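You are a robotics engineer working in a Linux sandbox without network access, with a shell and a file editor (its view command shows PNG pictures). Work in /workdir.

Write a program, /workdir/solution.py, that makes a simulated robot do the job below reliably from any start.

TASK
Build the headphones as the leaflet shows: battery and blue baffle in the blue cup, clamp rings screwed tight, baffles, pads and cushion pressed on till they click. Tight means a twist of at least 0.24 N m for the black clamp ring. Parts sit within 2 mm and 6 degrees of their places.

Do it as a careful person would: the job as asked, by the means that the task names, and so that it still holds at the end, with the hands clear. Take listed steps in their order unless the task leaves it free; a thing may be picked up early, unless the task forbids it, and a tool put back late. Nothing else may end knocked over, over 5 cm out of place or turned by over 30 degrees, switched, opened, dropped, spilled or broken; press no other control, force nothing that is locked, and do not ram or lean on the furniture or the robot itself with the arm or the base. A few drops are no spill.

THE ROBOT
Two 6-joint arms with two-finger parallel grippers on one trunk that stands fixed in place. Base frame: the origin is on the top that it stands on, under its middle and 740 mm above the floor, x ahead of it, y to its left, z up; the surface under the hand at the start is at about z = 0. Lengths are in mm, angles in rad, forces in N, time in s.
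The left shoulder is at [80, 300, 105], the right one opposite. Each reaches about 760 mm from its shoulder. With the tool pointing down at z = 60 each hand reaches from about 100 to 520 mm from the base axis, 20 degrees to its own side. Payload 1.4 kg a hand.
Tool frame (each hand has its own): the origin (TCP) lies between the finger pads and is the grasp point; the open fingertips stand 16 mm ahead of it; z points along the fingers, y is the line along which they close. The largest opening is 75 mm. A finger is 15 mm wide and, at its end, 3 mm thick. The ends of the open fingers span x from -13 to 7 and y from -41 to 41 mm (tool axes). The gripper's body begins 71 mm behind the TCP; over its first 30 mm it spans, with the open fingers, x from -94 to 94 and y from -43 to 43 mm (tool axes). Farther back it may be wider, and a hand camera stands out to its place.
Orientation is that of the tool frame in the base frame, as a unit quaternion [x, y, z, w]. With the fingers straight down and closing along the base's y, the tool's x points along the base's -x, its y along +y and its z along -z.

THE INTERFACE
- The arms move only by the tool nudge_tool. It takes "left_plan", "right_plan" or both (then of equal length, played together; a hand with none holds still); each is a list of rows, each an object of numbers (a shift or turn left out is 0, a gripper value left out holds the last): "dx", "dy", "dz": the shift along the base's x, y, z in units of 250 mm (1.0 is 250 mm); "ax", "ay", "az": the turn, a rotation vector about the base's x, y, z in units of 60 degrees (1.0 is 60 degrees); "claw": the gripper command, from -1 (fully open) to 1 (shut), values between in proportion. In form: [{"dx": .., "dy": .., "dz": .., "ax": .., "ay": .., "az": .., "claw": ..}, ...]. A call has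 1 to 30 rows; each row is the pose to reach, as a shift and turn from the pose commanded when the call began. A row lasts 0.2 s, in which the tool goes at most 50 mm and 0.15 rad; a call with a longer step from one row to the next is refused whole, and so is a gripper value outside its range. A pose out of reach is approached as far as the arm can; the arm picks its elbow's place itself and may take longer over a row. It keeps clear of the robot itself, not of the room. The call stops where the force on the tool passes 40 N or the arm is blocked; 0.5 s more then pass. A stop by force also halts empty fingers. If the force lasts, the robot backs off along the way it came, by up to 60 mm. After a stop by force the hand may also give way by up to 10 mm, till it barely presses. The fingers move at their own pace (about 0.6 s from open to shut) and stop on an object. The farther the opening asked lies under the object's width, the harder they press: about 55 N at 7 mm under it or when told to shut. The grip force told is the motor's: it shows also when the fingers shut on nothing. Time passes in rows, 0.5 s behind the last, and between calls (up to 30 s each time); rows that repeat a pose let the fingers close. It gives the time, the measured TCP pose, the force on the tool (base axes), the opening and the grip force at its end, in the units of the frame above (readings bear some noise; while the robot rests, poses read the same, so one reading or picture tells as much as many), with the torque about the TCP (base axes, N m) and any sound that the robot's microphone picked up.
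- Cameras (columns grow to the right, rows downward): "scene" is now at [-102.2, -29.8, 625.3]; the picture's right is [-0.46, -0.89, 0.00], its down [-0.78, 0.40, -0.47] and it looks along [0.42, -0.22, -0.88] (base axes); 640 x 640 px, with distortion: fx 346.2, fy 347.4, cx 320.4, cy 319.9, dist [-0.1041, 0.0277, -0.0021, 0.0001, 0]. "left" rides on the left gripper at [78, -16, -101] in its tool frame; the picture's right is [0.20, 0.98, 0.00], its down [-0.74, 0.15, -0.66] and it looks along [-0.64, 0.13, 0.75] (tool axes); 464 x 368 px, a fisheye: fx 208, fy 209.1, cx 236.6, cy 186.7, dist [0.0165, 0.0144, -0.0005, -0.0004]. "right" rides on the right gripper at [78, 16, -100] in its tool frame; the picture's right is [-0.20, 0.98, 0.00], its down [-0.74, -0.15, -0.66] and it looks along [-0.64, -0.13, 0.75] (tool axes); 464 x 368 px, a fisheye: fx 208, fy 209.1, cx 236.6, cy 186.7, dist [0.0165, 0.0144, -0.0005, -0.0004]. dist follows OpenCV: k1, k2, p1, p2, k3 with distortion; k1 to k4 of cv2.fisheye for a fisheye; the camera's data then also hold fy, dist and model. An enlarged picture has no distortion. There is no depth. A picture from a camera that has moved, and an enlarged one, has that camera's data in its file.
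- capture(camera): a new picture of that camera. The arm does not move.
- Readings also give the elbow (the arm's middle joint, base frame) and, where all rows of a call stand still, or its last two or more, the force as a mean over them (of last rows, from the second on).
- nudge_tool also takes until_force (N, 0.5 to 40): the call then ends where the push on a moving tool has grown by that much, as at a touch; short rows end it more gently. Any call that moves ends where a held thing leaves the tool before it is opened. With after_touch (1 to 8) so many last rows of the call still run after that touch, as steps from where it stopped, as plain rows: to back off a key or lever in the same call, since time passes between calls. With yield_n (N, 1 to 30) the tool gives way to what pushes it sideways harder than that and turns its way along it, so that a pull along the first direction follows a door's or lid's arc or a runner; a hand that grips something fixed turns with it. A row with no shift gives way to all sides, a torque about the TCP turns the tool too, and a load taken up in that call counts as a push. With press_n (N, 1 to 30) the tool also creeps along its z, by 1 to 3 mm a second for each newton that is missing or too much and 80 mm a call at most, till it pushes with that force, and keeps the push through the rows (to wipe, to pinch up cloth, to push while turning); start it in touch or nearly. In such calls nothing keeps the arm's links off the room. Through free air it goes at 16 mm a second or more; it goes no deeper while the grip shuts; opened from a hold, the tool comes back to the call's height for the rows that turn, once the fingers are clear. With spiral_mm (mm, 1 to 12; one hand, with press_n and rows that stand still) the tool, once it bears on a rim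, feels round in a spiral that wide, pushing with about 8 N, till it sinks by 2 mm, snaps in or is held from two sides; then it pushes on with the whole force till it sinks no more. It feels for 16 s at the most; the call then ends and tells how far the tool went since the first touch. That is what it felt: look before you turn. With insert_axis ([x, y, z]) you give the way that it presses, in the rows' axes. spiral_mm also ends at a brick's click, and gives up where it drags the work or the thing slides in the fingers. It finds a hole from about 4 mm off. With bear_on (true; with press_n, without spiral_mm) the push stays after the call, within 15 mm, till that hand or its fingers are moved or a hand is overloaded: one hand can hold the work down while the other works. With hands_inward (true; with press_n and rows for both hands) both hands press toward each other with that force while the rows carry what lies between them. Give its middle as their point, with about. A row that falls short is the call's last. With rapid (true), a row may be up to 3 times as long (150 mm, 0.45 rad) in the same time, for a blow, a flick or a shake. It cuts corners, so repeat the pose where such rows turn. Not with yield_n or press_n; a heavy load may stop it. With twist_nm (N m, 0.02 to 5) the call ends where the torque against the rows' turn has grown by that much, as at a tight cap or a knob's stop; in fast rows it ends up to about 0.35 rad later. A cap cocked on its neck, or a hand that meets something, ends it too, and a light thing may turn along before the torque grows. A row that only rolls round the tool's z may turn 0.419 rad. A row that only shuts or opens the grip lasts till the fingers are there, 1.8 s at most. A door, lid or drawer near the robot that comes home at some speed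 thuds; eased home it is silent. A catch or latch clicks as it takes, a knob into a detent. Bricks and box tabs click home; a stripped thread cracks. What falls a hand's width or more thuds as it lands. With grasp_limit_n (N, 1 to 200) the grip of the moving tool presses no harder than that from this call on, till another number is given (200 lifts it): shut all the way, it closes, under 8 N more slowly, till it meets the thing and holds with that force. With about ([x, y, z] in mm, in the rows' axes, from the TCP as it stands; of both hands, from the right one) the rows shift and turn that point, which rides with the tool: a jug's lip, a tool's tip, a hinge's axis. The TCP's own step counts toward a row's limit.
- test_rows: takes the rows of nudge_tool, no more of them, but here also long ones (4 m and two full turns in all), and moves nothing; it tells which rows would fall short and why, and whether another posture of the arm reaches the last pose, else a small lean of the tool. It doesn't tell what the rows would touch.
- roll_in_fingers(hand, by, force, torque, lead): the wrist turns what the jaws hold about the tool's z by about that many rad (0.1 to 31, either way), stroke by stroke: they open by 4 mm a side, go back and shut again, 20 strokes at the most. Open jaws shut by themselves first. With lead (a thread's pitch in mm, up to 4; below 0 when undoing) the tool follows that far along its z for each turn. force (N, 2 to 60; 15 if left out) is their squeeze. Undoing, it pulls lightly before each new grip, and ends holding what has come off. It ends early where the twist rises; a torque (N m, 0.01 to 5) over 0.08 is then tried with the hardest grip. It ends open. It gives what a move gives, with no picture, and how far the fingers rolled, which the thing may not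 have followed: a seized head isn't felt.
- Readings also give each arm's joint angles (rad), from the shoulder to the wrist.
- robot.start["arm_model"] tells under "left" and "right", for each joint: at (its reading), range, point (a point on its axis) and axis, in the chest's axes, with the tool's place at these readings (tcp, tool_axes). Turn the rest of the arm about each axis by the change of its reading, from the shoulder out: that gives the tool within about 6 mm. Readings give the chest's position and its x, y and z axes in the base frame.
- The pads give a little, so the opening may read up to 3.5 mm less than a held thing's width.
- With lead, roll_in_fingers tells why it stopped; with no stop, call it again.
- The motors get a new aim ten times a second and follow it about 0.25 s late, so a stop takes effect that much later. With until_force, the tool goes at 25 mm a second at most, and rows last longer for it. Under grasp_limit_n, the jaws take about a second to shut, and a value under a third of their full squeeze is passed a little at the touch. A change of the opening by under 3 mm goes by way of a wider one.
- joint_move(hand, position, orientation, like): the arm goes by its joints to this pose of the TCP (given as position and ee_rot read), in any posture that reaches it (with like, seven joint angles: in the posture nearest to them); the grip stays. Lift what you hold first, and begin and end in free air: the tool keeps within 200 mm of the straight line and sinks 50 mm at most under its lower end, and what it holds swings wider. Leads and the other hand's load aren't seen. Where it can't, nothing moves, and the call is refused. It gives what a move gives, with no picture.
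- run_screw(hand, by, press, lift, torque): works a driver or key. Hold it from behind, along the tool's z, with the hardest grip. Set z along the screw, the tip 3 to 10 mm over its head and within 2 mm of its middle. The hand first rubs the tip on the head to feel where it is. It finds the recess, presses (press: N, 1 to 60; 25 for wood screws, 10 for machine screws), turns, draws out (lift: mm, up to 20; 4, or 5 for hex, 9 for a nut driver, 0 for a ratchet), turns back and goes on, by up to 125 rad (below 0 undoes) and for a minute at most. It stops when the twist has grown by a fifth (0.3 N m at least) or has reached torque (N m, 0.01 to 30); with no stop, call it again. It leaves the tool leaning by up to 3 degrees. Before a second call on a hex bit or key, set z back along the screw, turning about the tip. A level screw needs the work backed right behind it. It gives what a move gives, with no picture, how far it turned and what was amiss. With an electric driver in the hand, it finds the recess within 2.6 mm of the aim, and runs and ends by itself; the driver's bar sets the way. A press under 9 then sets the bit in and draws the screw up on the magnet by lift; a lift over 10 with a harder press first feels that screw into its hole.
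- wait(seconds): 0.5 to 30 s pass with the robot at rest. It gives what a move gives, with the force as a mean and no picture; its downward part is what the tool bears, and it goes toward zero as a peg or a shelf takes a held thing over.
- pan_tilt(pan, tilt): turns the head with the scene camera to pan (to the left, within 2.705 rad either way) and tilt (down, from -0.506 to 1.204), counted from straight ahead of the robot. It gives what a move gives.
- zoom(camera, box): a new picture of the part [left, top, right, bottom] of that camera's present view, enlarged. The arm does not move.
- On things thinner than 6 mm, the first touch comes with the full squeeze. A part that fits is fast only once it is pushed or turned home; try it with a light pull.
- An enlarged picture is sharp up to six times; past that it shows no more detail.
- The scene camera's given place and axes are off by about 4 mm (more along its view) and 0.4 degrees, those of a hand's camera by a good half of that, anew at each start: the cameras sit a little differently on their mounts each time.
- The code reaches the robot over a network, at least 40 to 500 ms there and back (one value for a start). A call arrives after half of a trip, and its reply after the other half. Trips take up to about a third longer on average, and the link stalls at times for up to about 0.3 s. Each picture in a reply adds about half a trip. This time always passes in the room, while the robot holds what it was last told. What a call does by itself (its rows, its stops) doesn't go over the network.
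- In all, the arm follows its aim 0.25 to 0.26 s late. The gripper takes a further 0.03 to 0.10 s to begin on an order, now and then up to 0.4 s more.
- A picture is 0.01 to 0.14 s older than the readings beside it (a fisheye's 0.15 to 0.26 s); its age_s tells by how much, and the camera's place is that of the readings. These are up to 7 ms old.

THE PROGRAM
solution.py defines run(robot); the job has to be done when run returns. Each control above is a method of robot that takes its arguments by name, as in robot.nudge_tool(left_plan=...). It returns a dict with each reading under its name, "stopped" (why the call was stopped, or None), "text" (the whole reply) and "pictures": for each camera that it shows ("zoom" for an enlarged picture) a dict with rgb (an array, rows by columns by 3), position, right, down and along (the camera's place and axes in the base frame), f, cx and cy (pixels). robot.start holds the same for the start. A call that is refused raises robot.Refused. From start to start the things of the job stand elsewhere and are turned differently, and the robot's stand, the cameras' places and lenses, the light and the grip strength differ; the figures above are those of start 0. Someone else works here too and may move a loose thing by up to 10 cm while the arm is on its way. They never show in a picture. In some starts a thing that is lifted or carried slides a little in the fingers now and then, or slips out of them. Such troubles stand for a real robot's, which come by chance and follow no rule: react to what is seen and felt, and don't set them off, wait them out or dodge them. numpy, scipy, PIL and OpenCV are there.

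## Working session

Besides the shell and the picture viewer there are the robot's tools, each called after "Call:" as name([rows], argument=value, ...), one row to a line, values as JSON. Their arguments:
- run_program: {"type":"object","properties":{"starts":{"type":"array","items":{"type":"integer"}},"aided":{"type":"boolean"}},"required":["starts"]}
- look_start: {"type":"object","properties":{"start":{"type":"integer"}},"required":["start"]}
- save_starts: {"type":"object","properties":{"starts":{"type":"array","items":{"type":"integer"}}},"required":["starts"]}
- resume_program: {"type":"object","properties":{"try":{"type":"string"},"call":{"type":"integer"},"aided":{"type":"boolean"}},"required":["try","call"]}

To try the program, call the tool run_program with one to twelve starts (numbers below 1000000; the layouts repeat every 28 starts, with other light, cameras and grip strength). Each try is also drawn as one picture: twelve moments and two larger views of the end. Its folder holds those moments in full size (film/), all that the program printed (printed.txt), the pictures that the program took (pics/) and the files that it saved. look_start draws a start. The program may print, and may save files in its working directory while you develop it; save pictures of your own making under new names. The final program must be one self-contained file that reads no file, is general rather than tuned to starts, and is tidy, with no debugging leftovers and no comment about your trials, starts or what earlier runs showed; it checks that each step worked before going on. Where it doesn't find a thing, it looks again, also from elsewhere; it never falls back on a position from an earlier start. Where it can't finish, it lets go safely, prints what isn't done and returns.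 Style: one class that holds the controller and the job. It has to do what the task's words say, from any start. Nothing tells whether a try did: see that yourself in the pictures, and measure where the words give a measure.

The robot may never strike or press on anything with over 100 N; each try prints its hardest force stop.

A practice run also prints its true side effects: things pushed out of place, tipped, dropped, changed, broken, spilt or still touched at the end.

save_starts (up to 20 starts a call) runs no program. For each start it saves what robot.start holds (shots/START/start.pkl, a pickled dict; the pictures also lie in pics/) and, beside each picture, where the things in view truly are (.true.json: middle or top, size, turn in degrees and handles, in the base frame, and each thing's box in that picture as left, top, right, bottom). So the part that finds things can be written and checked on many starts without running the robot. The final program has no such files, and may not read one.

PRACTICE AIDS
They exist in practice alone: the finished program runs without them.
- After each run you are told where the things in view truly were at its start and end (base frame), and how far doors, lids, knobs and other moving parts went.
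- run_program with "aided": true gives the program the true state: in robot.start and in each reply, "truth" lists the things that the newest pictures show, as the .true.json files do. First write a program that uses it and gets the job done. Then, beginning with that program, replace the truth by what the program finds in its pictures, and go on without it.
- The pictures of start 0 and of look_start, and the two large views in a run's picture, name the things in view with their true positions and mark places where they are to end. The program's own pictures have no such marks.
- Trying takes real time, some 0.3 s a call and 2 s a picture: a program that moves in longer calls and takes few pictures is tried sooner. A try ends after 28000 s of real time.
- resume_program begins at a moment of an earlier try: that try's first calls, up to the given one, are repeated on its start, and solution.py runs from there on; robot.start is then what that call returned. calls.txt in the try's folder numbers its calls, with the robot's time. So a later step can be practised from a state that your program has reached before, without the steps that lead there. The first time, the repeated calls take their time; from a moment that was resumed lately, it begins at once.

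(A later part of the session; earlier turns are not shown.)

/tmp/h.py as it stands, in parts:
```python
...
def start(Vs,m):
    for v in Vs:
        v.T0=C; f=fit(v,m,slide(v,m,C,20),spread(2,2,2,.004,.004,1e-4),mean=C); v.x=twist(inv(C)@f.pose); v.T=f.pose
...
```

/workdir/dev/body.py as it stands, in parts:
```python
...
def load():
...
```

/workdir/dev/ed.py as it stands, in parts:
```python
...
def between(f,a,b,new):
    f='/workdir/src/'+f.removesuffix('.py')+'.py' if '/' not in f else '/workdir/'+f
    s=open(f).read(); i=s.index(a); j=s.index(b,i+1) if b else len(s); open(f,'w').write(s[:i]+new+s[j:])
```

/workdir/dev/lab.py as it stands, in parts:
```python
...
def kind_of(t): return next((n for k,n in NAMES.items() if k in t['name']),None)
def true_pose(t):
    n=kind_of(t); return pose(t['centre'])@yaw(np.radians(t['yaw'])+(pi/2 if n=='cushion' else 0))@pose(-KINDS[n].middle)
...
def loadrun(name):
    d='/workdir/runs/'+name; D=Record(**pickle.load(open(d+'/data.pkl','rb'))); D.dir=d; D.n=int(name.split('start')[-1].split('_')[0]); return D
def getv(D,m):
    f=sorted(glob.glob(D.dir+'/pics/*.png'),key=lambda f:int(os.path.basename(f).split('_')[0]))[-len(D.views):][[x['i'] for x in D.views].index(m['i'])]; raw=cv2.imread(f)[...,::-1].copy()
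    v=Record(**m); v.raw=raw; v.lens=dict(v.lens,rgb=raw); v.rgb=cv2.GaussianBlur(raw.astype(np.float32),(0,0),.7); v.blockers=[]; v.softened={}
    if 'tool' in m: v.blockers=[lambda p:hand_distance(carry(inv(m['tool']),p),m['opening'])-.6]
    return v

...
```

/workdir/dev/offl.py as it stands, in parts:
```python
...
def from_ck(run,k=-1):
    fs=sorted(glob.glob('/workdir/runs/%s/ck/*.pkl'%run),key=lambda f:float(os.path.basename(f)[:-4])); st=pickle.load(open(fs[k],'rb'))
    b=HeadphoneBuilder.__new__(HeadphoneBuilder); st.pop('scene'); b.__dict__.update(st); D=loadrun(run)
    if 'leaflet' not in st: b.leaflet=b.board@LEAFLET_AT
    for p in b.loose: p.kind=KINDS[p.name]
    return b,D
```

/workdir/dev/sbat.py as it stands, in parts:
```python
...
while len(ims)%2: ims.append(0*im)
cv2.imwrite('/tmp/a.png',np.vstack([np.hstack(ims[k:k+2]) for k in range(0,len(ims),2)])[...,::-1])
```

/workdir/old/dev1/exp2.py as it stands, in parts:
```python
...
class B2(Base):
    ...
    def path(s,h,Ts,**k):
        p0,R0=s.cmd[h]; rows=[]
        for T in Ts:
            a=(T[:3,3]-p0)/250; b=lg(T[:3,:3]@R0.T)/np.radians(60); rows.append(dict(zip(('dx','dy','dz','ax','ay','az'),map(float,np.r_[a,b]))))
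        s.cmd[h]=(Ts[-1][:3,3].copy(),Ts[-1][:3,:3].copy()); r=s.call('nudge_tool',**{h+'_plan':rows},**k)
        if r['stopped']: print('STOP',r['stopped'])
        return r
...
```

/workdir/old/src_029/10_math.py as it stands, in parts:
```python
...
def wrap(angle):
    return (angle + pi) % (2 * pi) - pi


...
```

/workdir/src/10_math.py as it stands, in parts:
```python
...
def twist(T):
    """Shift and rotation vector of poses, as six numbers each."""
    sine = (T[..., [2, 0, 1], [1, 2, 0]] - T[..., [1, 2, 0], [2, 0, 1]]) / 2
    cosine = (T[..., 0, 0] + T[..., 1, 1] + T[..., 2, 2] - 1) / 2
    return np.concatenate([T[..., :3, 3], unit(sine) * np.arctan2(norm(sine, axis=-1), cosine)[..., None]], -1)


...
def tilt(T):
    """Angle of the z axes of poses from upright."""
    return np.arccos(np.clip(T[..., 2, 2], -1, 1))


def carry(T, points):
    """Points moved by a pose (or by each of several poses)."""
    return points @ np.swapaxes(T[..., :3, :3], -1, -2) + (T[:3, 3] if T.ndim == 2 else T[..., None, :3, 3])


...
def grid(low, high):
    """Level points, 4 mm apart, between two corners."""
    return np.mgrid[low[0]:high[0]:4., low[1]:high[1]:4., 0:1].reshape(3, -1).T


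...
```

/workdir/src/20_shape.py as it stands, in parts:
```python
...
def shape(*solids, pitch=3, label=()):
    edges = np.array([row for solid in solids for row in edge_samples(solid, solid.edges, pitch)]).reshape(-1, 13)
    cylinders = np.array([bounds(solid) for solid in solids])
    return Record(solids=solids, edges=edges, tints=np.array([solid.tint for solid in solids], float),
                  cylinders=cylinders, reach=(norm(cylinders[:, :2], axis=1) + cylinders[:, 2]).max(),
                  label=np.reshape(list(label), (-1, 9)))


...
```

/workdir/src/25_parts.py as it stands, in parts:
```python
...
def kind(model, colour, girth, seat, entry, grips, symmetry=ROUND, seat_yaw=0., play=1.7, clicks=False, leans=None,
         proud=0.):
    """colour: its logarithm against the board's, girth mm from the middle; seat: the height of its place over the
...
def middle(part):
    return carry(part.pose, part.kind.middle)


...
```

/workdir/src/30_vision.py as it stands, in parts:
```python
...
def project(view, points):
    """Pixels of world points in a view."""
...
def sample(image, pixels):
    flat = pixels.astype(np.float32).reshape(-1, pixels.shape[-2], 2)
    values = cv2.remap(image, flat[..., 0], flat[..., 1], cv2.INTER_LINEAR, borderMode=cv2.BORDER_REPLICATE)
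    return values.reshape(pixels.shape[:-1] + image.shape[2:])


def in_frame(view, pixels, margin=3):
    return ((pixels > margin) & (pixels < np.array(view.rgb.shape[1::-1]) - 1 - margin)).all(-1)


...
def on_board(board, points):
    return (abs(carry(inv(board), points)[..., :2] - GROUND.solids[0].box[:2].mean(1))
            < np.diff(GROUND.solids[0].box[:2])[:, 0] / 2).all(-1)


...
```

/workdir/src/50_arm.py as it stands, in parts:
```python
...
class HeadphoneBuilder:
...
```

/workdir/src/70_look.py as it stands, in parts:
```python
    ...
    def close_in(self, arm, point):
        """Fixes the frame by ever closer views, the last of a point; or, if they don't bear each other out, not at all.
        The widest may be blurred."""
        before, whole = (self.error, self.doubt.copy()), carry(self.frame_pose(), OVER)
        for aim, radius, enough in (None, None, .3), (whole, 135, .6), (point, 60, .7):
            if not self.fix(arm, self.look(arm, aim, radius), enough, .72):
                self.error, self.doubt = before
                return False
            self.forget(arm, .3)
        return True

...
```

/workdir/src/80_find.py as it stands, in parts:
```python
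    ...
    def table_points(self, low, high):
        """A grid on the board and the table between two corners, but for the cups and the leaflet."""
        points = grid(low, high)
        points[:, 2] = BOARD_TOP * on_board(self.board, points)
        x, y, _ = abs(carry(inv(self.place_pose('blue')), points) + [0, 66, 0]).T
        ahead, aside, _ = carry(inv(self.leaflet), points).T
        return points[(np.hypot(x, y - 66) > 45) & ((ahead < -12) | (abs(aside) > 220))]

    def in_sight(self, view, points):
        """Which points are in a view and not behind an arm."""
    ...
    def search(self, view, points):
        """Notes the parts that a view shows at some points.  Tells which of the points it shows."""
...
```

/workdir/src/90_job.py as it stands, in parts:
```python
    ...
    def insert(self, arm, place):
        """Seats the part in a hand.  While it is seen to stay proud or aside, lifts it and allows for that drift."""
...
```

```bash
cd /workdir; cat dev/tsurvey.py | head -60; cat dev/offl.py; cat dev/core.py
```

```text
import sys; sys.path.insert(0,'/workdir/dev')
from lab import *
from truths import truths
class Off(HeadphoneBuilder):
    def note(s,name,T,merit): s.cands.append((name,T,merit)); super().note(name,T,merit)
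def make(D):
    st=pickle.load(open(f'/workdir/shots/{D.n%28}/start.pkl','rb')); b=Off(Record(start=st)); b.cands=[]; return b
if __name__=='__main__':
  for n in map(int,sys.argv[1:]):
    D=loadrun(glob.glob(f'/workdir/runs/*_start{n}')[-1].split('/')[-1]); b=make(D); t0=time.time()
    v=getv(D,D.views[0]); P=b.table_points((120,-600),(520,600),5)+[0,0,25]; sp=[(p,l) for _,(p,l) in zip(range(5),likely_spots(v,CUP,P))]
    print('##',n,'cups',[int(min(norm((p-(D.board@PLACES[c])[:3,3])[:2]) for c in TINT)) for p,l in sp],end=' ')
    v=getv(D,D.views[1]); T,sc=b.fit_frame(v,[pose([8,-8,0])@D.board@yaw(a) for a in(0,.15)]); print('frame %.2f'%sc,(change(D.board,T)*D6)[[0,1,5]],'wrong %.2f'%b.fit_frame(v,[pose([0,132,0])@D.board,pose([0,-132,0])@D.board])[1])
    b.board=T; off=(T-D.board)[:3,3]; vs=[getv(D,m) for m in D.views if m['tag']=='tile']; TT={(t['name'],tuple(t['centre'])):t for v in vs for t in v.truth if kind_of(t)}
    for a,q in zip(b.arms,vs[0].qs): a.q=q
    P=b.table_points((-70,T[1,3]-520),(680,T[1,3]+520),4); L=carry(inv(T),P); P=P[~((L[:,0]>160)&(abs(L[:,1])<240))&(norm(abs(L[:,:2]+[70,0])-[0,66],axis=1)>45)]; seen=np.zeros(len(P),bool)
    for v in vs: seen|=b.search(v,P)
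    out=[]
    for t in TT.values():
        c=np.array(t['centre'])+off; p=[p for p in b.loose if p.name==kind_of(t) and norm(middle(p)-c)<15]
        if p:
            p=p[0]; p.ok=1; e=norm(middle(p)-c); dt=np.degrees(tilt(p.pose))-t['tilt']; dy=0 if p.kind.symmetry==24 or t['tilt']>5 else np.degrees(wrap(p.kind.symmetry*twist(inv(true_pose(t))@p.pose)[5])/p.kind.symmetry)
            if e>9 or abs(dt)>12 or abs(dy)>8 or p.merit<1.35: out.append('%s m%.2f e%.0f dt%.0f/%d dy%.0f'%(p.name,p.merit,e,dt,t['tilt'],dy))
        else: out.append('MISS %s %s t%d seen%d'%(kind_of(t),(c-T[:3,3])[:2].round(),t['tilt'],seen[norm(P-c,axis=1).argmin()]))
    out+=['FALSE %s %s m%.2f'%(p.name,(middle(p)-T[:3,3])[:2].round(),p.merit) for p in b.loose if not hasattr(p,'ok')]
    fc=[(nm,round(float(m),2)) for nm,X,m in b.cands if not any(kind_of(t)==nm and norm(np.array(t['centre'])+off-carry(X,KINDS[nm].middle))<15 for t in TT.values())]
    print('  %.0fs'%(time.time()-t0),len(b.loose),'; '.join(out),'| fc',fc)
import sys; sys.path.insert(0,'/workdir/dev')
from lab import *
def from_ck(run,k=-1):
    fs=sorted(glob.glob('/workdir/runs/%s/ck/*.pkl'%run),key=lambda f:float(os.path.basename(f)[:-4])); st=pickle.load(open(fs[k],'rb'))
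    b=HeadphoneBuilder.__new__(HeadphoneBuilder); st.pop('scene'); b.__dict__.update(st); D=loadrun(run)
    if 'leaflet' not in st: b.leaflet=b.board@LEAFLET_AT
    for p in b.loose: p.kind=KINDS[p.name]
    return b,D
import glob,pickle,sys,os
_src=''.join(open(f).read() for f in sorted(glob.glob('/workdir/src/*.py')))
import linecache; linecache.cache['SRC']=(len(_src),None,_src.splitlines(True),'SRC'); exec(compile(_src,'SRC','exec'))
from mont import mont
np.set_printoptions(precision=2,suppress=True,linewidth=220)
def V(c):
    v=Record(lens={k:c[k] for k in c if k!='rgb'},raw=c['rgb'],rgb=cv2.GaussianBlur(c['rgb'].astype(np.float32),(0,0),.7),pose=axes_pose(c['position'],[c['right'],c['down'],c['along']]),blockers=[])
    return v
def drawv(v,items,scale=1.5,flip=True):
    im=cv2.resize(np.clip(getattr(v,'raw',v.rgb),0,255).astype(np.uint8),None,fx=scale,fy=scale,interpolation=cv2.INTER_CUBIC)
    for m,T in items:
        rows=outline(v,m,T) if isinstance(m,Record) else m
        if not len(rows): continue
        for u,w in zip((project(v,carry(T,rows[:,:3]))+.5)*scale-.5,rows[:,6:9]): cv2.circle(im,(int(u[0]*16),int(u[1]*16)),12,(0,255,0) if w.any() else (255,0,255),-1,cv2.LINE_AA,4)
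    return np.ascontiguousarray(im[::-1,::-1]) if flip else im
def loadv(tag):
    C=[]
    for n in(2,22,23,14):
        for p in pickle.load(open(f'/workdir/runs/006_start{n}/data.pkl','rb'))['pics']:
            if tag in p['tag']: v=V(p); v.n=n; v.P=p['P']; v.tag=p['tag']; v.true=[t for t in p['truth'] if norm(np.array(t['centre'])-p['P'])<3]; C.append(v)
    return C
def bundle(C,build,g,free,its=6,prior=spread(20,20,20,.1,.1,.1),reaches=(4,3,2,2,1.5,1.5,1.5,1.5,1.5,1.5),quiet=False):
    """C: views with .T ; build(g dict)->shape"""
    g=dict(g); ng=len(free); h=np.array([.01]*3+[1e-4]*3)
    def pts(m,v,T,idx,flip):
        e=m.edges[idx]; sight=unit(e[:,:3]-carry(inv(T),v.pose[:3,3])); side=unit(np.cross(e[:,3:6],sight))*flip
        return e[:,:3]+e[:,12:13]*side
    for it in range(its):
        n=ng+6*len(C); A=np.zeros((n,n)); B=np.zeros(n); rs=[]; m=build(g); ms=[]
        for k in free:
            for d in(.002,-.002,.0002,-.0002):
                mm=build({**g,k:g[k]+d})
                if len(mm.edges)==len(m.edges): break
            ms.append((mm,d))
        for k,v in enumerate(C):
            T=v.T; rows=outline(v,m,T,2000); U,N,ok=find_edges(v,rows,T,reaches[it]); ok=ok>1.5; rows,U,N=rows[ok],U[ok],N[ok]
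            e=m.edges; sight=unit(e[:,:3]-carry(inv(T),v.pose[:3,3])); side=unit(np.cross(e[:,3:6],sight)); fl=np.where(dot(side,e[:,6:9]+e[:,9:12])<0,-1,1)[:,None]
            from scipy.spatial import cKDTree
            idx=cKDTree(e[:,:3]+e[:,12:13]*side*fl).query(rows[:,:3])[1]
            f=lambda x,mm:dot(project(v,carry(T@pose(x[:3],x[3:]),pts(mm,v,T,idx,fl[idx])))-U,N)
            z=np.zeros(6); r=f(z,m); J=np.stack([(f(z,mm)-r)/d for mm,d in ms]+[(f(np.eye(6)[j]*h[j],m)-r)/h[j] for j in range(6)],1)
            w=1/(1+(r/max(reaches[it]/3,.5))**2); I=np.r_[:ng,ng+6*k:ng+6*k+6]
            A[np.ix_(I,I)]+=J.T@(J*w[:,None]); B[I]+=J.T@(w*r); rs.append(r)
        A+=np.diag(np.r_[np.ones(ng)*2,np.tile(1/np.diag(prior),len(C))]); x=-np.linalg.solve(A,B)
        for j,k in enumerate(free): g[k]+=x[j]
        for k,v in enumerate(C): v.T=v.T@pose(x[ng+6*k:ng+6*k+3],x[ng+6*k+3:ng+6*k+6])
    sd=np.sqrt(np.diag(inv(A))[:ng])
    print(', '.join('%s=%.2f(%.2f)'%(k,g[k],s) for k,s in zip(free,sd)),'med',np.median(abs(np.concatenate(rs))).round(3)); return g
def multi(v,m,T,prior,starts,reach=50):
    o=[fit(v,m,slide(v,m,T@s,reach),prior,most=150) for s in starts]; b=max(o,key=lambda f:f.score)
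    return fit(v,m,b.pose,prior,(3,2,1.5))
def bundle2(C,build,g,free,reaches=(5,4,3,2,2,1.5,1.5,1.5),sig=(1.,1,1,.004,.004,1e-4),common=(5,5,5,.003,.003,1e-4),only=None):
    """views carry .T0 (nominal pose of the shape); poses = T0 * (common + own)"""
    from scipy.spatial import cKDTree
    g=dict(g); ng=len(free); h=np.array([.01]*3+[1e-4]*3); X=np.array([getattr(v,'x',np.zeros(6)) for v in C]); c=X.mean(0); W=1/np.square(sig); g={k:x+.0137 for k,x in g.items()}
    def pts(m,v,T,idx,flip):
        e=m.edges[idx]; sight=unit(e[:,:3]-carry(inv(T),v.pose[:3,3])); return e[:,:3]+e[:,12:13]*unit(np.cross(e[:,3:6],sight))*flip
    for reach in reaches:
        n=ng+6+6*len(C); A=np.zeros((n,n)); B=np.zeros(n); rs=[]; m=build(g); ms=[]
        for k in free:
            for d in(.002,-.002,.0002,-.0002):
                mm=build({**g,k:g[k]+d})
                if len(mm.edges)==len(m.edges): break
            ms.append((mm,d))
        for k,v in enumerate(C):
            P=lambda x:v.T0@pose(x[:3],x[3:]); T=P(X[k]); rows=outline(v,m,T,2000); U,N,ok=find_edges(v,rows,T,reach); ok=ok>1.5; rows,U,N=rows[ok],U[ok],N[ok]
            e=m.edges; sight=unit(e[:,:3]-carry(inv(T),v.pose[:3,3])); side=unit(np.cross(e[:,3:6],sight)); fl=np.where(dot(side,e[:,6:9]+e[:,9:12])<0,-1,1)[:,None]
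            idx=cKDTree(e[:,:3]+e[:,12:13]*side*fl).query(rows[:,:3])[1]
            f=lambda x,mm:dot(project(v,carry(P(X[k]+x),pts(mm,v,T,idx,fl[idx])))-U,N)
            z=np.zeros(6); r=f(z,m); J=np.stack([(f(z,mm)-r)/d for mm,d in ms]+[(f(np.eye(6)[j]*h[j],m)-r)/h[j] for j in range(6)],1)
            w=.3/(1+(r/max(reach/3,.5))**2); o=ng+6+6*k; I=np.r_[:ng,o:o+6]; A[np.ix_(I,I)]+=J.T@(J*w[:,None]); B[I]+=J.T@(w*r); rs.append(r)
            Jp=np.c_[-np.eye(6),np.eye(6)]; I=np.r_[ng:ng+6,o:o+6]; A[np.ix_(I,I)]+=Jp.T@(Jp*W[:,None]); B[I]+=Jp.T@(W*(X[k]-c))
        A[:ng,:ng]+=np.eye(ng); A[ng:ng+6,ng:ng+6]+=np.diag(1/np.square(common)); B[ng:ng+6]+=c/np.square(common); x=-np.linalg.solve(A,B)
        for j,k in enumerate(free): g[k]+=x[j]
        c=c+x[ng:ng+6]; X=X+x[ng+6:].reshape(-1,6)
    for v,x in zip(C,X): v.x=x; v.T=v.T0@pose(x[:3],x[3:])
    sd=np.sqrt(np.diag(inv(A))[:ng]); print(', '.join('%s=%.2f(%.2f)'%(k,g[k],s) for k,s in zip(free,sd)),'med',np.median(abs(np.concatenate(rs))).round(3),'common',c*[1,1,1,57,57,57],'sd',X.std(0)*[1,1,1,57,57,57]); return g
def section(C,rr,zz,path,scale=14,near=None):
    """edge evidence for circles (r,z) about the shape's axis"""
    a=np.linspace(0,2*pi,120,endpoint=False); R,Z=np.meshgrid(rr,zz); S=np.zeros(R.shape)
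    for v in C:
        P=np.stack([R[...,None]*np.cos(a),R[...,None]*np.sin(a),Z[...,None]+0*a],-1); u=project(v,carry(v.T,P)); t=unit(np.roll(u,-1,2)-np.roll(u,1,2)); n=np.stack([t[...,1],-t[...,0]],-1)
        d=norm(sample(v.rgb,u+.6*n)-sample(v.rgb,u-.6*n),axis=-1); S+=np.sqrt(np.minimum(d,40)).mean(-1)
    S=(S-S.min())/np.ptp(S); k=scale*(rr[1]-rr[0]); im=cv2.applyColorMap(cv2.resize((S[::-1]**1.5*255).astype(np.uint8),None,fx=k,fy=k,interpolation=cv2.INTER_CUBIC),cv2.COLORMAP_INFERNO)
    for r in range(int(np.ceil(rr[0]/5))*5,int(rr[-1]),5): x=int((r-rr[0])*scale+k/2); cv2.line(im,(x,0),(x,im.shape[0]),(90,90,90)); cv2.putText(im,str(r),(x+2,12),0,.4,(255,255,255))
    for z in range(int(np.ceil(zz[0]/5))*5,int(zz[-1]),5): y=int((zz[-1]-z)*scale+k/2); cv2.line(im,(0,y),(im.shape[1],y),(90,90,90)); cv2.putText(im,str(z),(2,y-2),0,.4,(255,255,255))
    cv2.imwrite(path,im)
```

```bash
cd /workdir; sed -i 's/(whole, 135, .6), (point, 60, .7):/(whole, 135, .5), (point, 60, .66):/' src/70_look.py
cat > dev/tmod.py <<'E'
"""for survey views: likeness of each true part, and crops"""
import sys; sys.path.insert(0,'/workdir/dev')
from offl import *
name=sys.argv[1]; ims=[]
for run in sys.argv[2:]:
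    D=loadrun(run); b,_=from_ck(run,0) if glob.glob(D.dir+'/ck/*.pkl') else (None,None)
    board=D.board
    tr={}
    for m in D.views:
        for t in m['truth'] or []:
            if kind_of(t)==name: tr[tuple(t['centre'])]=t
    fr=[t for m in D.views for t in m['truth'] or [] if 'frame' in t['name']][0]
    off=board[:3,3]-np.r_[fr['centre'][:2],12]
    for m in D.views:
        if m['fn'] not in('survey',): continue
        v=getv(D,m)
        for c,t in tr.items():
            p=np.array(c)+off*[1,1,0]; u=project(v,p)
            if not in_frame(v,u,20): continue
            K=KINDS[name]; P=grid(p-14,p+14); P[:,2]=12*on_board(board,P)+.8*K.height
            angles=np.arange(12)*pi/6
            inner,outer=(P[:,None]+r*np.c_[np.cos(angles),np.sin(angles),0*angles] for r in(K.girth,K.radius*1.1+6))
            ex=K.colour-TABLE*~on_board(board,outer)[...,None]
            step=np.log(sample(v.rgb,project(v,inner))+12)-np.log(sample(v.rgb,project(v,outer))+12)
            miss,whole=(norm(x-.8*x.mean(-1,keepdims=True),axis=-1) for x in(step-ex,ex))
            L=np.sort(1-miss/(whole+.03),axis=1)[:,3:].mean(1); k=L.argmax()
            print(run,m['i'],m['cam'],c,'L %.2f'%L[k],'step',np.median(step[k],0),'exp',np.median(ex[k],0),'rgb',np.median(sample(v.rgb,project(v,inner[k:k+1]))[0],0).round(),np.median(sample(v.rgb,project(v,outer[k:k+1]))[0],0).round())
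            im=cv2.getRectSubPix(v.raw,(80,80),tuple(map(float,u))); im=cv2.resize(im,None,fx=2,fy=2,interpolation=cv2.INTER_CUBIC); cv2.putText(im,'%d %d %.2f'%(D.n,m['i'],L[k]),(2,12),0,.45,(255,0,0)); ims.append(im)
ims+=[ims[0]*0]*(-len(ims)%8)
cv2.imwrite('/tmp/a.png',np.vstack([np.hstack(ims[i:i+8]) for i in range(0,len(ims),8)])[...,::-1])
E
PYTHONPATH=$PYTHONPATH:dev python3 dev/tmod.py module $(ls runs | grep ^044)
```

```text
044_start100 53 scene (292.0, -232.0, 17.0) L 0.90 step [ 0.28  0.12 -0.56] exp [-0.09 -0.24 -0.9 ] rgb [151. 130.  62.] [111. 114. 117.]
044_start100 54 scene (292.0, -232.0, 17.0) L 0.94 step [ 0.33  0.12 -0.62] exp [ 0.36  0.18 -0.57] rgb [179. 153.  70.] [127. 136. 144.]
044_start100 57 scene (292.0, -232.0, 17.0) L 0.94 step [ 0.34  0.13 -0.62] exp [ 0.36  0.18 -0.57] rgb [158. 135.  61.] [111. 119. 128.]
044_start108 54 scene (308.0, -106.0, 17.0) L 0.92 step [ 0.47  0.27 -0.41] exp [ 0.36  0.18 -0.57] rgb [203. 174.  84.] [121. 129. 133.]
044_start108 55 scene (308.0, -106.0, 17.0) L 0.95 step [ 0.45  0.26 -0.46] exp [ 0.36  0.18 -0.57] rgb [224. 193.  91.] [138. 146. 150.]
044_start108 56 scene (308.0, -106.0, 17.0) L 0.94 step [ 0.45  0.26 -0.45] exp [ 0.36  0.18 -0.57] rgb [224. 192.  91.] [138. 145. 149.]
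044_start108 58 scene (308.0, -106.0, 17.0) L 0.95 step [ 0.45  0.25 -0.46] exp [ 0.36  0.18 -0.57] rgb [224. 193.  91.] [138. 146. 150.]
044_start108 59 scene (308.0, -106.0, 17.0) L 0.95 step [ 0.48  0.27 -0.46] exp [ 0.36  0.18 -0.57] rgb [183. 155.  71.] [109. 116. 119.]
044_start110 54 scene (234.0, -56.0, 17.0) L 0.77 step [ 0.58  0.43 -0.13] exp [ 0.36  0.18 -0.57] rgb [194. 177.  96.] [103. 111. 114.]
044_start110 55 scene (234.0, -56.0, 17.0) L 0.67 step [ 0.49  0.38 -0.13] exp [ 0.36  0.18 -0.57] rgb [202. 193. 113.] [119. 128. 131.]
044_start110 58 scene (234.0, -56.0, 17.0) L 0.81 step [ 0.57  0.41 -0.21] exp [ 0.36  0.18 -0.57] rgb [196. 177.  92.] [105. 113. 116.]
044_start141 52 scene (154.0, -13.0, 17.0) L 0.36 step [0.73 0.71 0.37] exp [ 0.36  0.18 -0.57] rgb [239. 235. 153.] [105. 108. 100.]
044_start141 54 scene (154.0, -13.0, 17.0) L 0.33 step [-0.08 -0.12 -0.2 ] exp [ 0.36  0.18 -0.57] rgb [133. 119.  99.] [125. 129. 122.]
044_start153 54 scene (140.0, 129.0, 5.0) L 0.32 step [0.3  0.26 0.02] exp [-0.09 -0.24 -0.9 ] rgb [249. 252. 189.] [178. 190. 181.]
044_start153 56 scene (140.0, 129.0, 5.0) L 0.28 step [0.19 0.14 0.07] exp [-0.09 -0.24 -0.9 ] rgb [253. 255. 228.] [204. 217. 207.]
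044_start158 52 scene (116.0, -111.0, 5.0) L 0.17 step [-0.13 -0.15 -0.16] exp [-0.09 -0.24 -0.9 ] rgb [179. 178. 162.] [211. 211. 193.]
044_start158 54 scene (116.0, -111.0, 5.0) L 0.28 step [-0.09 -0.12 -0.16] exp [-0.09 -0.24 -0.9 ] rgb [205. 205. 182.] [228. 228. 210.]
044_start158 55 scene (116.0, -111.0, 5.0) L 0.28 step [-0.1  -0.14 -0.15] exp [-0.09 -0.24 -0.9 ] rgb [208. 206. 181.] [228. 228. 210.]
044_start165 51 scene (143.0, 38.0, 5.0) L 0.15 step [-0.12 -0.12 -0.13] exp [-0.09 -0.24 -0.9 ] rgb [204. 208. 192.] [232. 238. 223.]
044_start165 52 scene (143.0, 38.0, 5.0) L 0.29 step [-0.28 -0.31 -0.38] exp [-0.09 -0.24 -0.9 ] rgb [190. 188. 168.] [247. 254. 242.]
044_start165 53 scene (143.0, 38.0, 5.0) L 0.28 step [-0.25 -0.3  -0.38] exp [-0.09 -0.24 -0.9 ] rgb [195. 190. 168.] [247. 254. 242.]
044_start86 54 scene (376.0, -297.0, 17.0) L 0.93 step [ 0.42  0.23 -0.46] exp [ 0.36  0.18 -0.57] rgb [188. 158.  75.] [118. 123. 125.]
044_start86 55 scene (376.0, -297.0, 17.0) L 0.94 step [ 0.45  0.24 -0.54] exp [ 0.36  0.18 -0.57] rgb [203. 169.  73.] [125. 130. 134.]
044_start86 58 scene (376.0, -297.0, 17.0) L 0.93 step [ 0.43  0.23 -0.55] exp [ 0.36  0.18 -0.57] rgb [187. 156.  67.] [119. 125. 128.]
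044_start89 53 scene (257.0, -15.0, 17.0) L 0.86 step [ 0.57  0.37 -0.27] exp [ 0.36  0.18 -0.57] rgb [227. 186.  89.] [123. 124. 123.]
044_start89 54 scene (257.0, -15.0, 17.0) L 0.91 step [ 0.53  0.34 -0.37] exp [ 0.36  0.18 -0.57] rgb [242. 199.  90.] [137. 137. 136.]
044_start89 57 scene (257.0, -15.0, 17.0) L 0.91 step [ 0.52  0.34 -0.38] exp [ 0.36  0.18 -0.57] rgb [242. 199.  90.] [139. 138. 137.]
044_start89 58 scene (257.0, -15.0, 17.0) L 0.90 step [ 0.56  0.36 -0.38] exp [ 0.36  0.18 -0.57] rgb [217. 174.  77.] [118. 118. 117.]
044_start95 52 scene (422.0, -529.0, 17.0) L 0.89 step [ 0.26  0.07 -0.61] exp [ 0.36  0.18 -0.57] rgb [172. 151.  69.] [130. 137. 137.]
044_start95 53 scene (422.0, -529.0, 17.0) L 0.95 step [ 0.28  0.08 -0.68] exp [ 0.36  0.18 -0.57] rgb [206. 175.  77.] [153. 161. 164.]
044_start95 56 scene (422.0, -529.0, 17.0) L 0.94 step [ 0.3   0.09 -0.69] exp [ 0.36  0.18 -0.57] rgb [185. 157.  67.] [134. 142. 145.]
044_start95 61 right (422.0, -529.0, 17.0) L 0.96 step [ 0.34  0.15 -0.59] exp [ 0.36  0.18 -0.57] rgb [217. 183.  85.] [150. 156. 161.]
```

View /tmp/a.png

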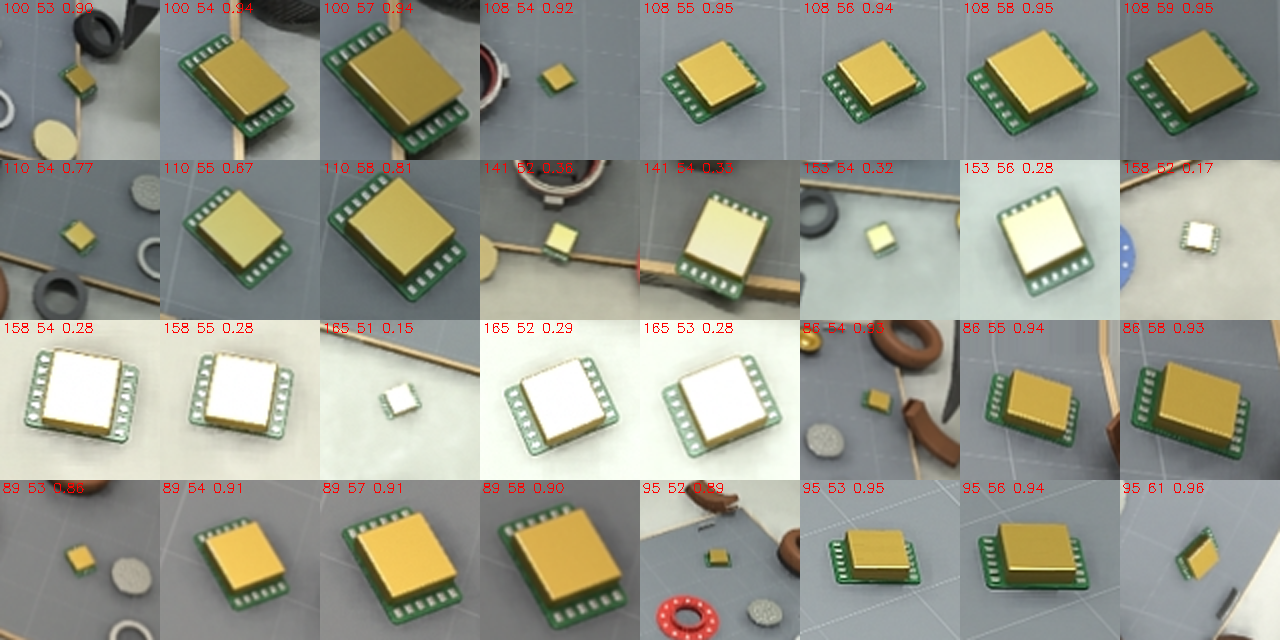

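```bash
cd /workdir; cat dev/ed.py; python3 - <<'E'
import sys; sys.path.insert(0,'dev')
from ed import *
between('src/30_vision.py','def likely_spots','    while len(points) and likeness',
'''def likely_spots(view, kind, points, board=None):
    """Points, the best first, whose colour against that round them is a part's; with how much it is, up to 1."""
    def circle(radius):
        angles = np.arange(12) * pi / 6
        return points[:, None] + radius * np.c_[np.cos(angles), np.sin(angles), 0 * angles]

    def colours(circles):
        return np.log(sample(view.rgb, project(view, circles)) + 12)

    outer = circle(kind.radius * 1.1 + 6)
    expected = kind.colour if board is None else kind.colour - TABLE * ~on_board(board, outer)[..., None]
    step = colours(circle(kind.girth)) - colours(outer)
    miss, whole = (norm(v - .8 * v.mean(-1, keepdims=True), axis=-1) for v in (step - expected, expected))
    likeness = np.sort(1 - miss / (whole + .03), axis=1)[:, 3:].mean(1)
    if kind is KINDS['module']:             # its can may glare white, but both its ends are green
        step = colours(circle(16) - [0, 0, 5]) - np.median(colours(outer), 1)[:, None]
        green = step[..., 1] - step[..., ::2].max(-1)
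        likeness = np.maximum(likeness, np.minimum(np.minimum(green[:, :6], green[:, 6:]).max(1) / .07, .85))
''')
E
sed -n '/^def likely_spots/,$p' src/30_vision.py
cat > dev/tsv.py <<'E'
"""replays the first survey's views offline"""
import sys; sys.path.insert(0,'/workdir/dev')
from offl import *
class Off(HeadphoneBuilder):
    def note(s,name,T,merit): s.cands.append((name,T,merit)); super().note(name,T,merit)
for run in sys.argv[1:]:
    D=loadrun(run); st=pickle.load(open(f'/workdir/shots/{D.n%28}/start.pkl','rb')); b=Off(Record(start=st)); b.cands=[]; b.board=D.board; b.leaflet=D.board@LEAFLET_AT; t0=time.time()
    ms=[m for m in D.views if m['fn']=='survey' and m['tag']=='' and m['point'] is not None or m['fn']=='survey' and m['tag']=='' and m['cam']!='scene']
    TT={(t['name'],tuple(t['centre'])):t for m in ms for t in m['truth'] if kind_of(t)}
    fr=[t for m in D.views for t in m['truth'] or [] if 'frame' in t['name']][0]; off=D.board[:3,3]-np.r_[fr['centre'][:2],12]
    P=b.table_points((-70,b.board[1,3]-500),(660,b.board[1,3]+500))
    for m in ms:
        for a,q in zip(b.arms,m['qs']): a.q=q
        v=getv(D,m); b.search(v,P if m['cam']=='scene' else P[norm(P-carry(m['tool'],np.array([0,0,120.])),axis=1)<220])
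    out=[]
    for t in TT.values():
        c=np.array(t['centre'])+off; p=[p for p in b.loose if p.name==kind_of(t) and norm(middle(p)-c)<15]
        if p:
            p=p[0]; p.ok=1; e=norm(middle(p)-c); dt=np.degrees(tilt(p.pose))-t['tilt']; dy=0 if p.kind.symmetry==24 or t['tilt']>5 else np.degrees(wrap(p.kind.symmetry*twist(inv(true_pose(t))@p.pose)[5])/p.kind.symmetry)
            if e>9 or abs(dt)>12 or abs(dy)>8 or p.merit<1.35 or p.name=='module': out.append('%s m%.2f e%.0f dt%.0f/%d dy%.0f'%(p.name,p.merit,e,dt,t['tilt'],dy))
        else: out.append('MISS %s %s t%d'%(kind_of(t),t['centre'],t['tilt']))
    out+=['FALSE %s %s m%.2f'%(p.name,middle(p).round(),p.merit) for p in b.loose if not hasattr(p,'ok')]
    fc=[(nm,round(float(m),2)) for nm,X,m in b.cands if not any(kind_of(t)==nm and norm(np.array(t['centre'])+off-carry(X,KINDS[nm].middle))<15 for t in TT.values())]
    print(run,'%.0fs'%(time.time()-t0),len(b.loose),'; '.join(out),'| fc',fc,flush=True)
E
export OMP_NUM_THREADS=1 OPENBLAS_NUM_THREADS=1; ls runs | grep -E "^04[34]" | PYTHONPATH=$PYTHONPATH:dev xargs -n 4 -P 2 python3 dev/tsv.py
```

```text
def sub(f,a,b,n=1):
    f='/workdir/src/'+f.removesuffix('.py')+'.py' if '/' not in f else '/workdir/'+f
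    s=open(f).read(); assert s.count(a)>=1,(f,a); open(f,'w').write(s.replace(a,b) if n==0 else s.replace(a,b,n))
def between(f,a,b,new):
    f='/workdir/src/'+f.removesuffix('.py')+'.py' if '/' not in f else '/workdir/'+f
    s=open(f).read(); i=s.index(a); j=s.index(b,i+1) if b else len(s); open(f,'w').write(s[:i]+new+s[j:])
def likely_spots(view, kind, points, board=None):
    """Points, the best first, whose colour against that round them is a part's; with how much it is, up to 1."""
    def circle(radius):
        angles = np.arange(12) * pi / 6
        return points[:, None] + radius * np.c_[np.cos(angles), np.sin(angles), 0 * angles]

    def colours(circles):
        return np.log(sample(view.rgb, project(view, circles)) + 12)

    outer = circle(kind.radius * 1.1 + 6)
    expected = kind.colour if board is None else kind.colour - TABLE * ~on_board(board, outer)[..., None]
    step = colours(circle(kind.girth)) - colours(outer)
    miss, whole = (norm(v - .8 * v.mean(-1, keepdims=True), axis=-1) for v in (step - expected, expected))
    likeness = np.sort(1 - miss / (whole + .03), axis=1)[:, 3:].mean(1)
    if kind is KINDS['module']:             # its can may glare white, but both its ends are green
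        step = colours(circle(16) - [0, 0, 5]) - np.median(colours(outer), 1)[:, None]
        green = step[..., 1] - step[..., ::2].max(-1)
        likeness = np.maximum(likeness, np.minimum(np.minimum(green[:, :6], green[:, 6:]).max(1) / .07, .85))
    while len(points) and likeness.max() > .45:
        near = norm(points - points[likeness.argmax()], axis=1) < kind.radius * 1.5
        yield points[near & (likeness > .8 * likeness.max())].mean(0), likeness.max()
        likeness[near] = 0

Traceback (most recent call last):
  File "/workdir/dev/tsv.py", line 19, in <module>
    p=p[0]; p.ok=1; e=norm(middle(p)-c); dt=np.degrees(tilt(p.pose))-t['tilt']; dy=0 if p.kind.symmetry==24 or t['tilt']>5 else np.degrees(wrap(p.kind.symmetry*twist(inv(true_pose(t))@p.pose)[5])/p.kind.symmetry)
                                                                                                                                           ^^^^
NameError: name 'wrap' is not defined
Traceback (most recent call last):
  File "/workdir/dev/tsv.py", line 19, in <module>
    p=p[0]; p.ok=1; e=norm(middle(p)-c); dt=np.degrees(tilt(p.pose))-t['tilt']; dy=0 if p.kind.symmetry==24 or t['tilt']>5 else np.degrees(wrap(p.kind.symmetry*twist(inv(true_pose(t))@p.pose)[5])/p.kind.symmetry)
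                                                                                                                                           ^^^^
NameError: name 'wrap' is not defined
Traceback (most recent call last):
  File "/workdir/dev/tsv.py", line 19, in <module>
    p=p[0]; p.ok=1; e=norm(middle(p)-c); dt=np.degrees(tilt(p.pose))-t['tilt']; dy=0 if p.kind.symmetry==24 or t['tilt']>5 else np.degrees(wrap(p.kind.symmetry*twist(inv(true_pose(t))@p.pose)[5])/p.kind.symmetry)
                                                                                                                                           ^^^^
NameError: name 'wrap' is not defined
Traceback (most recent call last):
  File "/workdir/dev/tsv.py", line 19, in <module>
    p=p[0]; p.ok=1; e=norm(middle(p)-c); dt=np.degrees(tilt(p.pose))-t['tilt']; dy=0 if p.kind.symmetry==24 or t['tilt']>5 else np.degrees(wrap(p.kind.symmetry*twist(inv(true_pose(t))@p.pose)[5])/p.kind.symmetry)
                                                                                                                                           ^^^^
NameError: name 'wrap' is not defined
Traceback (most recent call last):
  File "/workdir/dev/tsv.py", line 19, in <module>
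    p=p[0]; p.ok=1; e=norm(middle(p)-c); dt=np.degrees(tilt(p.pose))-t['tilt']; dy=0 if p.kind.symmetry==24 or t['tilt']>5 else np.degrees(wrap(p.kind.symmetry*twist(inv(true_pose(t))@p.pose)[5])/p.kind.symmetry)
                                                                                                                                           ^^^^
NameError: name 'wrap' is not defined
Traceback (most recent call last):
  File "/workdir/dev/tsv.py", line 19, in <module>
    p=p[0]; p.ok=1; e=norm(middle(p)-c); dt=np.degrees(tilt(p.pose))-t['tilt']; dy=0 if p.kind.symmetry==24 or t['tilt']>5 else np.degrees(wrap(p.kind.symmetry*twist(inv(true_pose(t))@p.pose)[5])/p.kind.symmetry)
                                                                                                                                           ^^^^
NameError: name 'wrap' is not defined
```

```bash
cd /workdir; sed -i 's/^class Off/wrap=lambda a:(a+pi)%(2*pi)-pi\nclass Off/' dev/tsv.py; export OMP_NUM_THREADS=1 OPENBLAS_NUM_THREADS=1; ls runs | grep -E "^04[34]" | PYTHONPATH=$PYTHONPATH:dev xargs -n 4 -P 2 python3 dev/tsv.py
```

```text
043_start141 22s 15 module m1.62 e2 dt1/0 dy-0 | fc [('cushion', 1.25), ('battery', 1.33), ('module', 1.2), ('module', 1.28), ('cushion', 1.29), ('module', 1.29), ('module', 1.28), ('module', 1.38), ('felt', 1.18), ('driver', 1.47), ('battery', 1.28), ('ring', 1.19)]
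043_start155 28s 15 module m1.67 e2 dt0/0 dy0 | fc [('module', 1.22), ('battery', 1.19), ('battery', 1.19), ('module', 1.24), ('cushion', 1.21)]
043_start145 29s 15 module m1.57 e1 dt1/0 dy0 | fc [('module', 1.19), ('module', 1.37), ('battery', 1.16), ('module', 1.34), ('module', 1.43)]
043_start158 27s 15 module m1.59 e3 dt0/0 dy0 | fc [('battery', 1.33), ('module', 1.26), ('module', 1.15)]
043_start149 14s 15 module m1.75 e1 dt1/0 dy0; cushion m1.58 e9 dt174/0 dy9 | fc [('battery', 1.31), ('cushion', 1.47), ('battery', 1.34), ('battery', 1.27)]
043_start153 0s 0  | fc []
043_start162 20s 15 module m1.64 e2 dt2/26 dy0 | fc [('module', 1.35), ('module', 1.25), ('battery', 1.16), ('battery', 1.26), ('cushion', 1.25), ('cushion', 1.3), ('module', 1.18), ('battery', 1.16)]
043_start164 23s 15 module m1.71 e1 dt1/0 dy-1; felt m1.23 e2 dt1/0 dy0 | fc [('battery', 1.27), ('cushion', 1.29), ('module', 1.24), ('module', 1.24)]
043_start163 43s 15 module m1.63 e4 dt-3/20 dy0 | fc [('cushion', 1.22), ('cushion', 1.32), ('module', 1.42), ('cushion', 1.36)]
043_start165 32s 15 module m1.44 e1 dt1/0 dy0 | fc [('battery', 1.26), ('cushion', 1.37), ('cushion', 1.21), ('module', 1.21), ('module', 1.19), ('battery', 1.22), ('cushion', 1.2), ('battery', 1.24), ('battery', 1.2), ('grille', 1.3)]
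044_start100 30s 15 module m1.89 e0 dt1/0 dy1 | fc [('cushion', 1.16), ('cushion', 1.28), ('battery', 1.18), ('module', 1.25), ('module', 1.16)]
043_start166 35s 15 module m1.58 e3 dt1/0 dy1 | fc [('cushion', 1.52), ('module', 1.17), ('grille', 1.25)]
044_start108 25s 15 module m1.71 e2 dt1/0 dy-0; felt m1.17 e3 dt1/0 dy0 | fc [('battery', 1.16), ('cushion', 1.33), ('module', 1.42)]
043_start167 33s 15 module m1.50 e1 dt2/0 dy-0; cushion m1.48 e9 dt169/9 dy0 | fc [('cushion', 1.49), ('cushion', 1.23), ('battery', 1.19), ('cushion', 1.17), ('battery', 1.18)]
044_start110 50s 14 module m1.65 e3 dt1/0 dy1; MISS pad [137.0, 47.0, 15.0] t0; cushion m1.89 e11 dt2/97 dy0 | fc [('cushion', 1.51), ('cushion', 1.53), ('battery', 1.19), ('module', 1.17), ('cushion', 1.29), ('module', 1.18), ('felt', 1.33), ('driver', 1.7)]
044_start153 41s 15 module m1.61 e2 dt1/0 dy2 | fc [('grille', 1.16), ('cushion', 1.34), ('module', 1.3), ('module', 1.28), ('grille', 1.68), ('cushion', 1.31), ('battery', 1.23), ('driver', 1.61)]
044_start141 24s 15 module m1.65 e2 dt1/0 dy-0; cushion m1.61 e8 dt174/0 dy-10 | fc [('cushion', 1.23), ('battery', 1.28), ('module', 1.18), ('cushion', 1.28), ('module', 1.22), ('module', 1.25), ('module', 1.33), ('felt', 1.26), ('driver', 1.4), ('battery', 1.23), ('ring', 1.2)]
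044_start158 33s 15 MISS module [116.0, -111.0, 5.0] t0; FALSE module [ 186. -614.   13.] m1.37 | fc [('battery', 1.37), ('battery', 1.16), ('driver', 1.36), ('battery', 1.38), ('module', 1.2), ('module', 1.17), ('module', 1.23), ('module', 1.37)]
044_start89 30s 15 module m1.57 e1 dt2/0 dy1 | fc [('felt', 1.2), ('module', 1.27), ('module', 1.3), ('felt', 1.2), ('grille', 1.46)]
044_start165 29s 15 module m1.43 e1 dt1/0 dy0 | fc [('battery', 1.2), ('cushion', 1.23), ('module', 1.26), ('module', 1.15), ('battery', 1.24)]
044_start95 43s 15 battery m1.45 e2 dt12/0 dy-1; module m1.75 e3 dt1/0 dy-0 | fc [('cushion', 1.38), ('cushion', 1.36), ('battery', 1.35)]
044_start86 32s 15 module m1.78 e3 dt1/0 dy-1 | fc [('module', 1.18), ('battery', 1.22), ('module', 1.17), ('module', 1.17), ('module', 1.18), ('cushion', 1.22)]
```

```bash
cd /workdir; cat > dev/tgreen.py <<'E'
import sys; sys.path.insert(0,'/workdir/dev')
from offl import *
for run in sys.argv[1:]:
    D=loadrun(run); st=pickle.load(open(f'/workdir/shots/{D.n%28}/start.pkl','rb')); b=HeadphoneBuilder(Record(start=st)); b.board=D.board; b.leaflet=D.board@LEAFLET_AT
    ms=[m for m in D.views if m['fn']=='survey' and m['tag']=='' and m['point'] is not None]
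    if not ms: continue
    c=[np.array(t['centre']) for m in D.views for t in m['truth'] or [] if kind_of(t)=='module'][0]
    fr=[t for m in D.views for t in m['truth'] or [] if 'frame' in t['name']][0]; c=c+D.board[:3,3]-np.r_[fr['centre'][:2],12]
    P0=b.table_points((-70,b.board[1,3]-500),(660,b.board[1,3]+500)); R={}
    for m in ms:
        for a,q in zip(b.arms,m['qs']): a.q=q
        v=getv(D,m); points=P0[b.in_sight(v,P0)]+[0,0,7.4]
        def circle(radius,n=12):
            angles = np.arange(n) * 2*pi / n
            return points[:, None] + radius * np.c_[np.cos(angles), np.sin(angles), 0 * angles]
        col=lambda C:np.log(sample(v.rgb,project(v,C))+12)
        out=np.median(col(circle(26)),1)[:,None]; near=norm((points-c)[:,:2],axis=1)
        for key in 'a','b','c':
            s=col(circle(16 if key!='c' else 15,12 if key=='a' else 24)-[0,0,5])-out; g=s[...,1]-s[...,::2].max(-1); h=g.shape[1]//2
            if key!='a':
                g=np.maximum(g,0); g=sum(np.roll(g,k,1) for k in range(-2,3))/5
            G=np.minimum(g[:,:h],g[:,h:]).max(1); r=R.setdefault(key,[0,0,None])
            if (near<8).any(): r[0]=max(r[0],G[near<8].max())
            if G[near>35].max()>r[1]: r[1]=G[near>35].max(); r[2]=points[near>35][G[near>35].argmax()][:2].round()
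    print(run,' | '.join('%s true %.3f false %.3f %s'%(k,*r) for k,r in R.items()),flush=True)
E
export OMP_NUM_THREADS=1 OPENBLAS_NUM_THREADS=1; ls runs | grep -E "^04[34]" | PYTHONPATH=$PYTHONPATH:dev xargs -n 4 -P 2 python3 dev/tgreen.py
```

```text
043_start141 a true 0.098 false 0.125 [ 142. -155.] | b true 0.075 false 0.084 [ 146. -123.] | c true 0.041 false 0.094 [ 146. -123.]
043_start155 a true 0.137 false 0.146 [ 498. -351.] | b true 0.080 false 0.066 [482. 261.] | c true 0.077 false 0.062 [482. 261.]
043_start145 a true 0.253 false 0.103 [ 462. -107.] | b true 0.177 false 0.065 [ 462. -107.] | c true 0.120 false 0.062 [ 462. -107.]
043_start158 a true 0.021 false 0.127 [-50. -16.] | b true 0.014 false 0.116 [-46. -20.] | c true 0.014 false 0.126 [-50. -16.]
043_start149 a true 0.108 false 0.064 [230. 507.] | b true 0.082 false 0.057 [ 182. -101.] | c true 0.053 false 0.057 [ 182. -101.]
043_start162 a true 0.202 false 0.212 [ 234. -339.] | b true 0.140 false 0.107 [170.  13.] | c true 0.171 false 0.107 [170.  13.]
043_start163 a true 0.095 false 0.092 [ 462. -426.] | b true 0.046 false 0.067 [-58. -54.] | c true 0.061 false 0.066 [-58. -54.]
043_start164 a true 0.375 false 0.122 [190. 105.] | b true 0.181 false 0.089 [ 526. -187.] | c true 0.129 false 0.094 [ 526. -191.]
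043_start165 a true 0.079 false 0.146 [ 494. -174.] | b true 0.061 false 0.064 [ 494. -174.] | c true 0.044 false 0.074 [ 494. -174.]
044_start100 a true 0.205 false 0.153 [326. 287.] | b true 0.229 false 0.155 [326. 287.] | c true 0.159 false 0.156 [326. 287.]
043_start166 a true 0.162 false 0.193 [ 222. -241.] | b true 0.141 false 0.116 [ 194. -209.] | c true 0.063 false 0.116 [ 194. -209.]
044_start108 a true 0.257 false 0.132 [ 222. -337.] | b true 0.111 false 0.097 [ 522. -205.] | c true 0.143 false 0.091 [ 522. -205.]
043_start167 a true 0.234 false 0.077 [ 170. -218.] | b true 0.191 false 0.065 [ 166. -226.] | c true 0.151 false 0.069 [ 166. -226.]
044_start110 a true 0.219 false 0.175 [ 214. -224.] | b true 0.149 false 0.091 [ 326. -228.] | c true 0.142 false 0.099 [ 194. -208.]
044_start141 a true 0.104 false 0.144 [ 142. -155.] | b true 0.073 false 0.082 [ 146. -123.] | c true 0.055 false 0.099 [ 314. -339.]
044_start153 a true 0.063 false 0.081 [ 442. -344.] | b true 0.036 false 0.057 [ 182. -184.] | c true 0.046 false 0.060 [178.  48.]
044_start158 a true 0.032 false 0.130 [-50. -16.] | b true 0.015 false 0.116 [-46. -20.] | c true 0.014 false 0.126 [-50. -16.]
044_start89 a true 0.244 false 0.112 [ 470. -118.] | b true 0.119 false 0.061 [ 454. -110.] | c true 0.131 false 0.063 [ 466. -110.]
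044_start165 a true 0.071 false 0.133 [ 494. -174.] | b true 0.055 false 0.062 [ 494. -174.] | c true 0.035 false 0.073 [ 494. -174.]
044_start95 a true 0.313 false 0.138 [-62. -23.] | b true 0.221 false 0.121 [-50. -23.] | c true 0.190 false 0.118 [-50. -23.]
044_start86 a true 0.121 false 0.098 [ 186. -100.] | b true 0.144 false 0.166 [ 182. -152.] | c true 0.137 false 0.159 [ 182. -152.]
```

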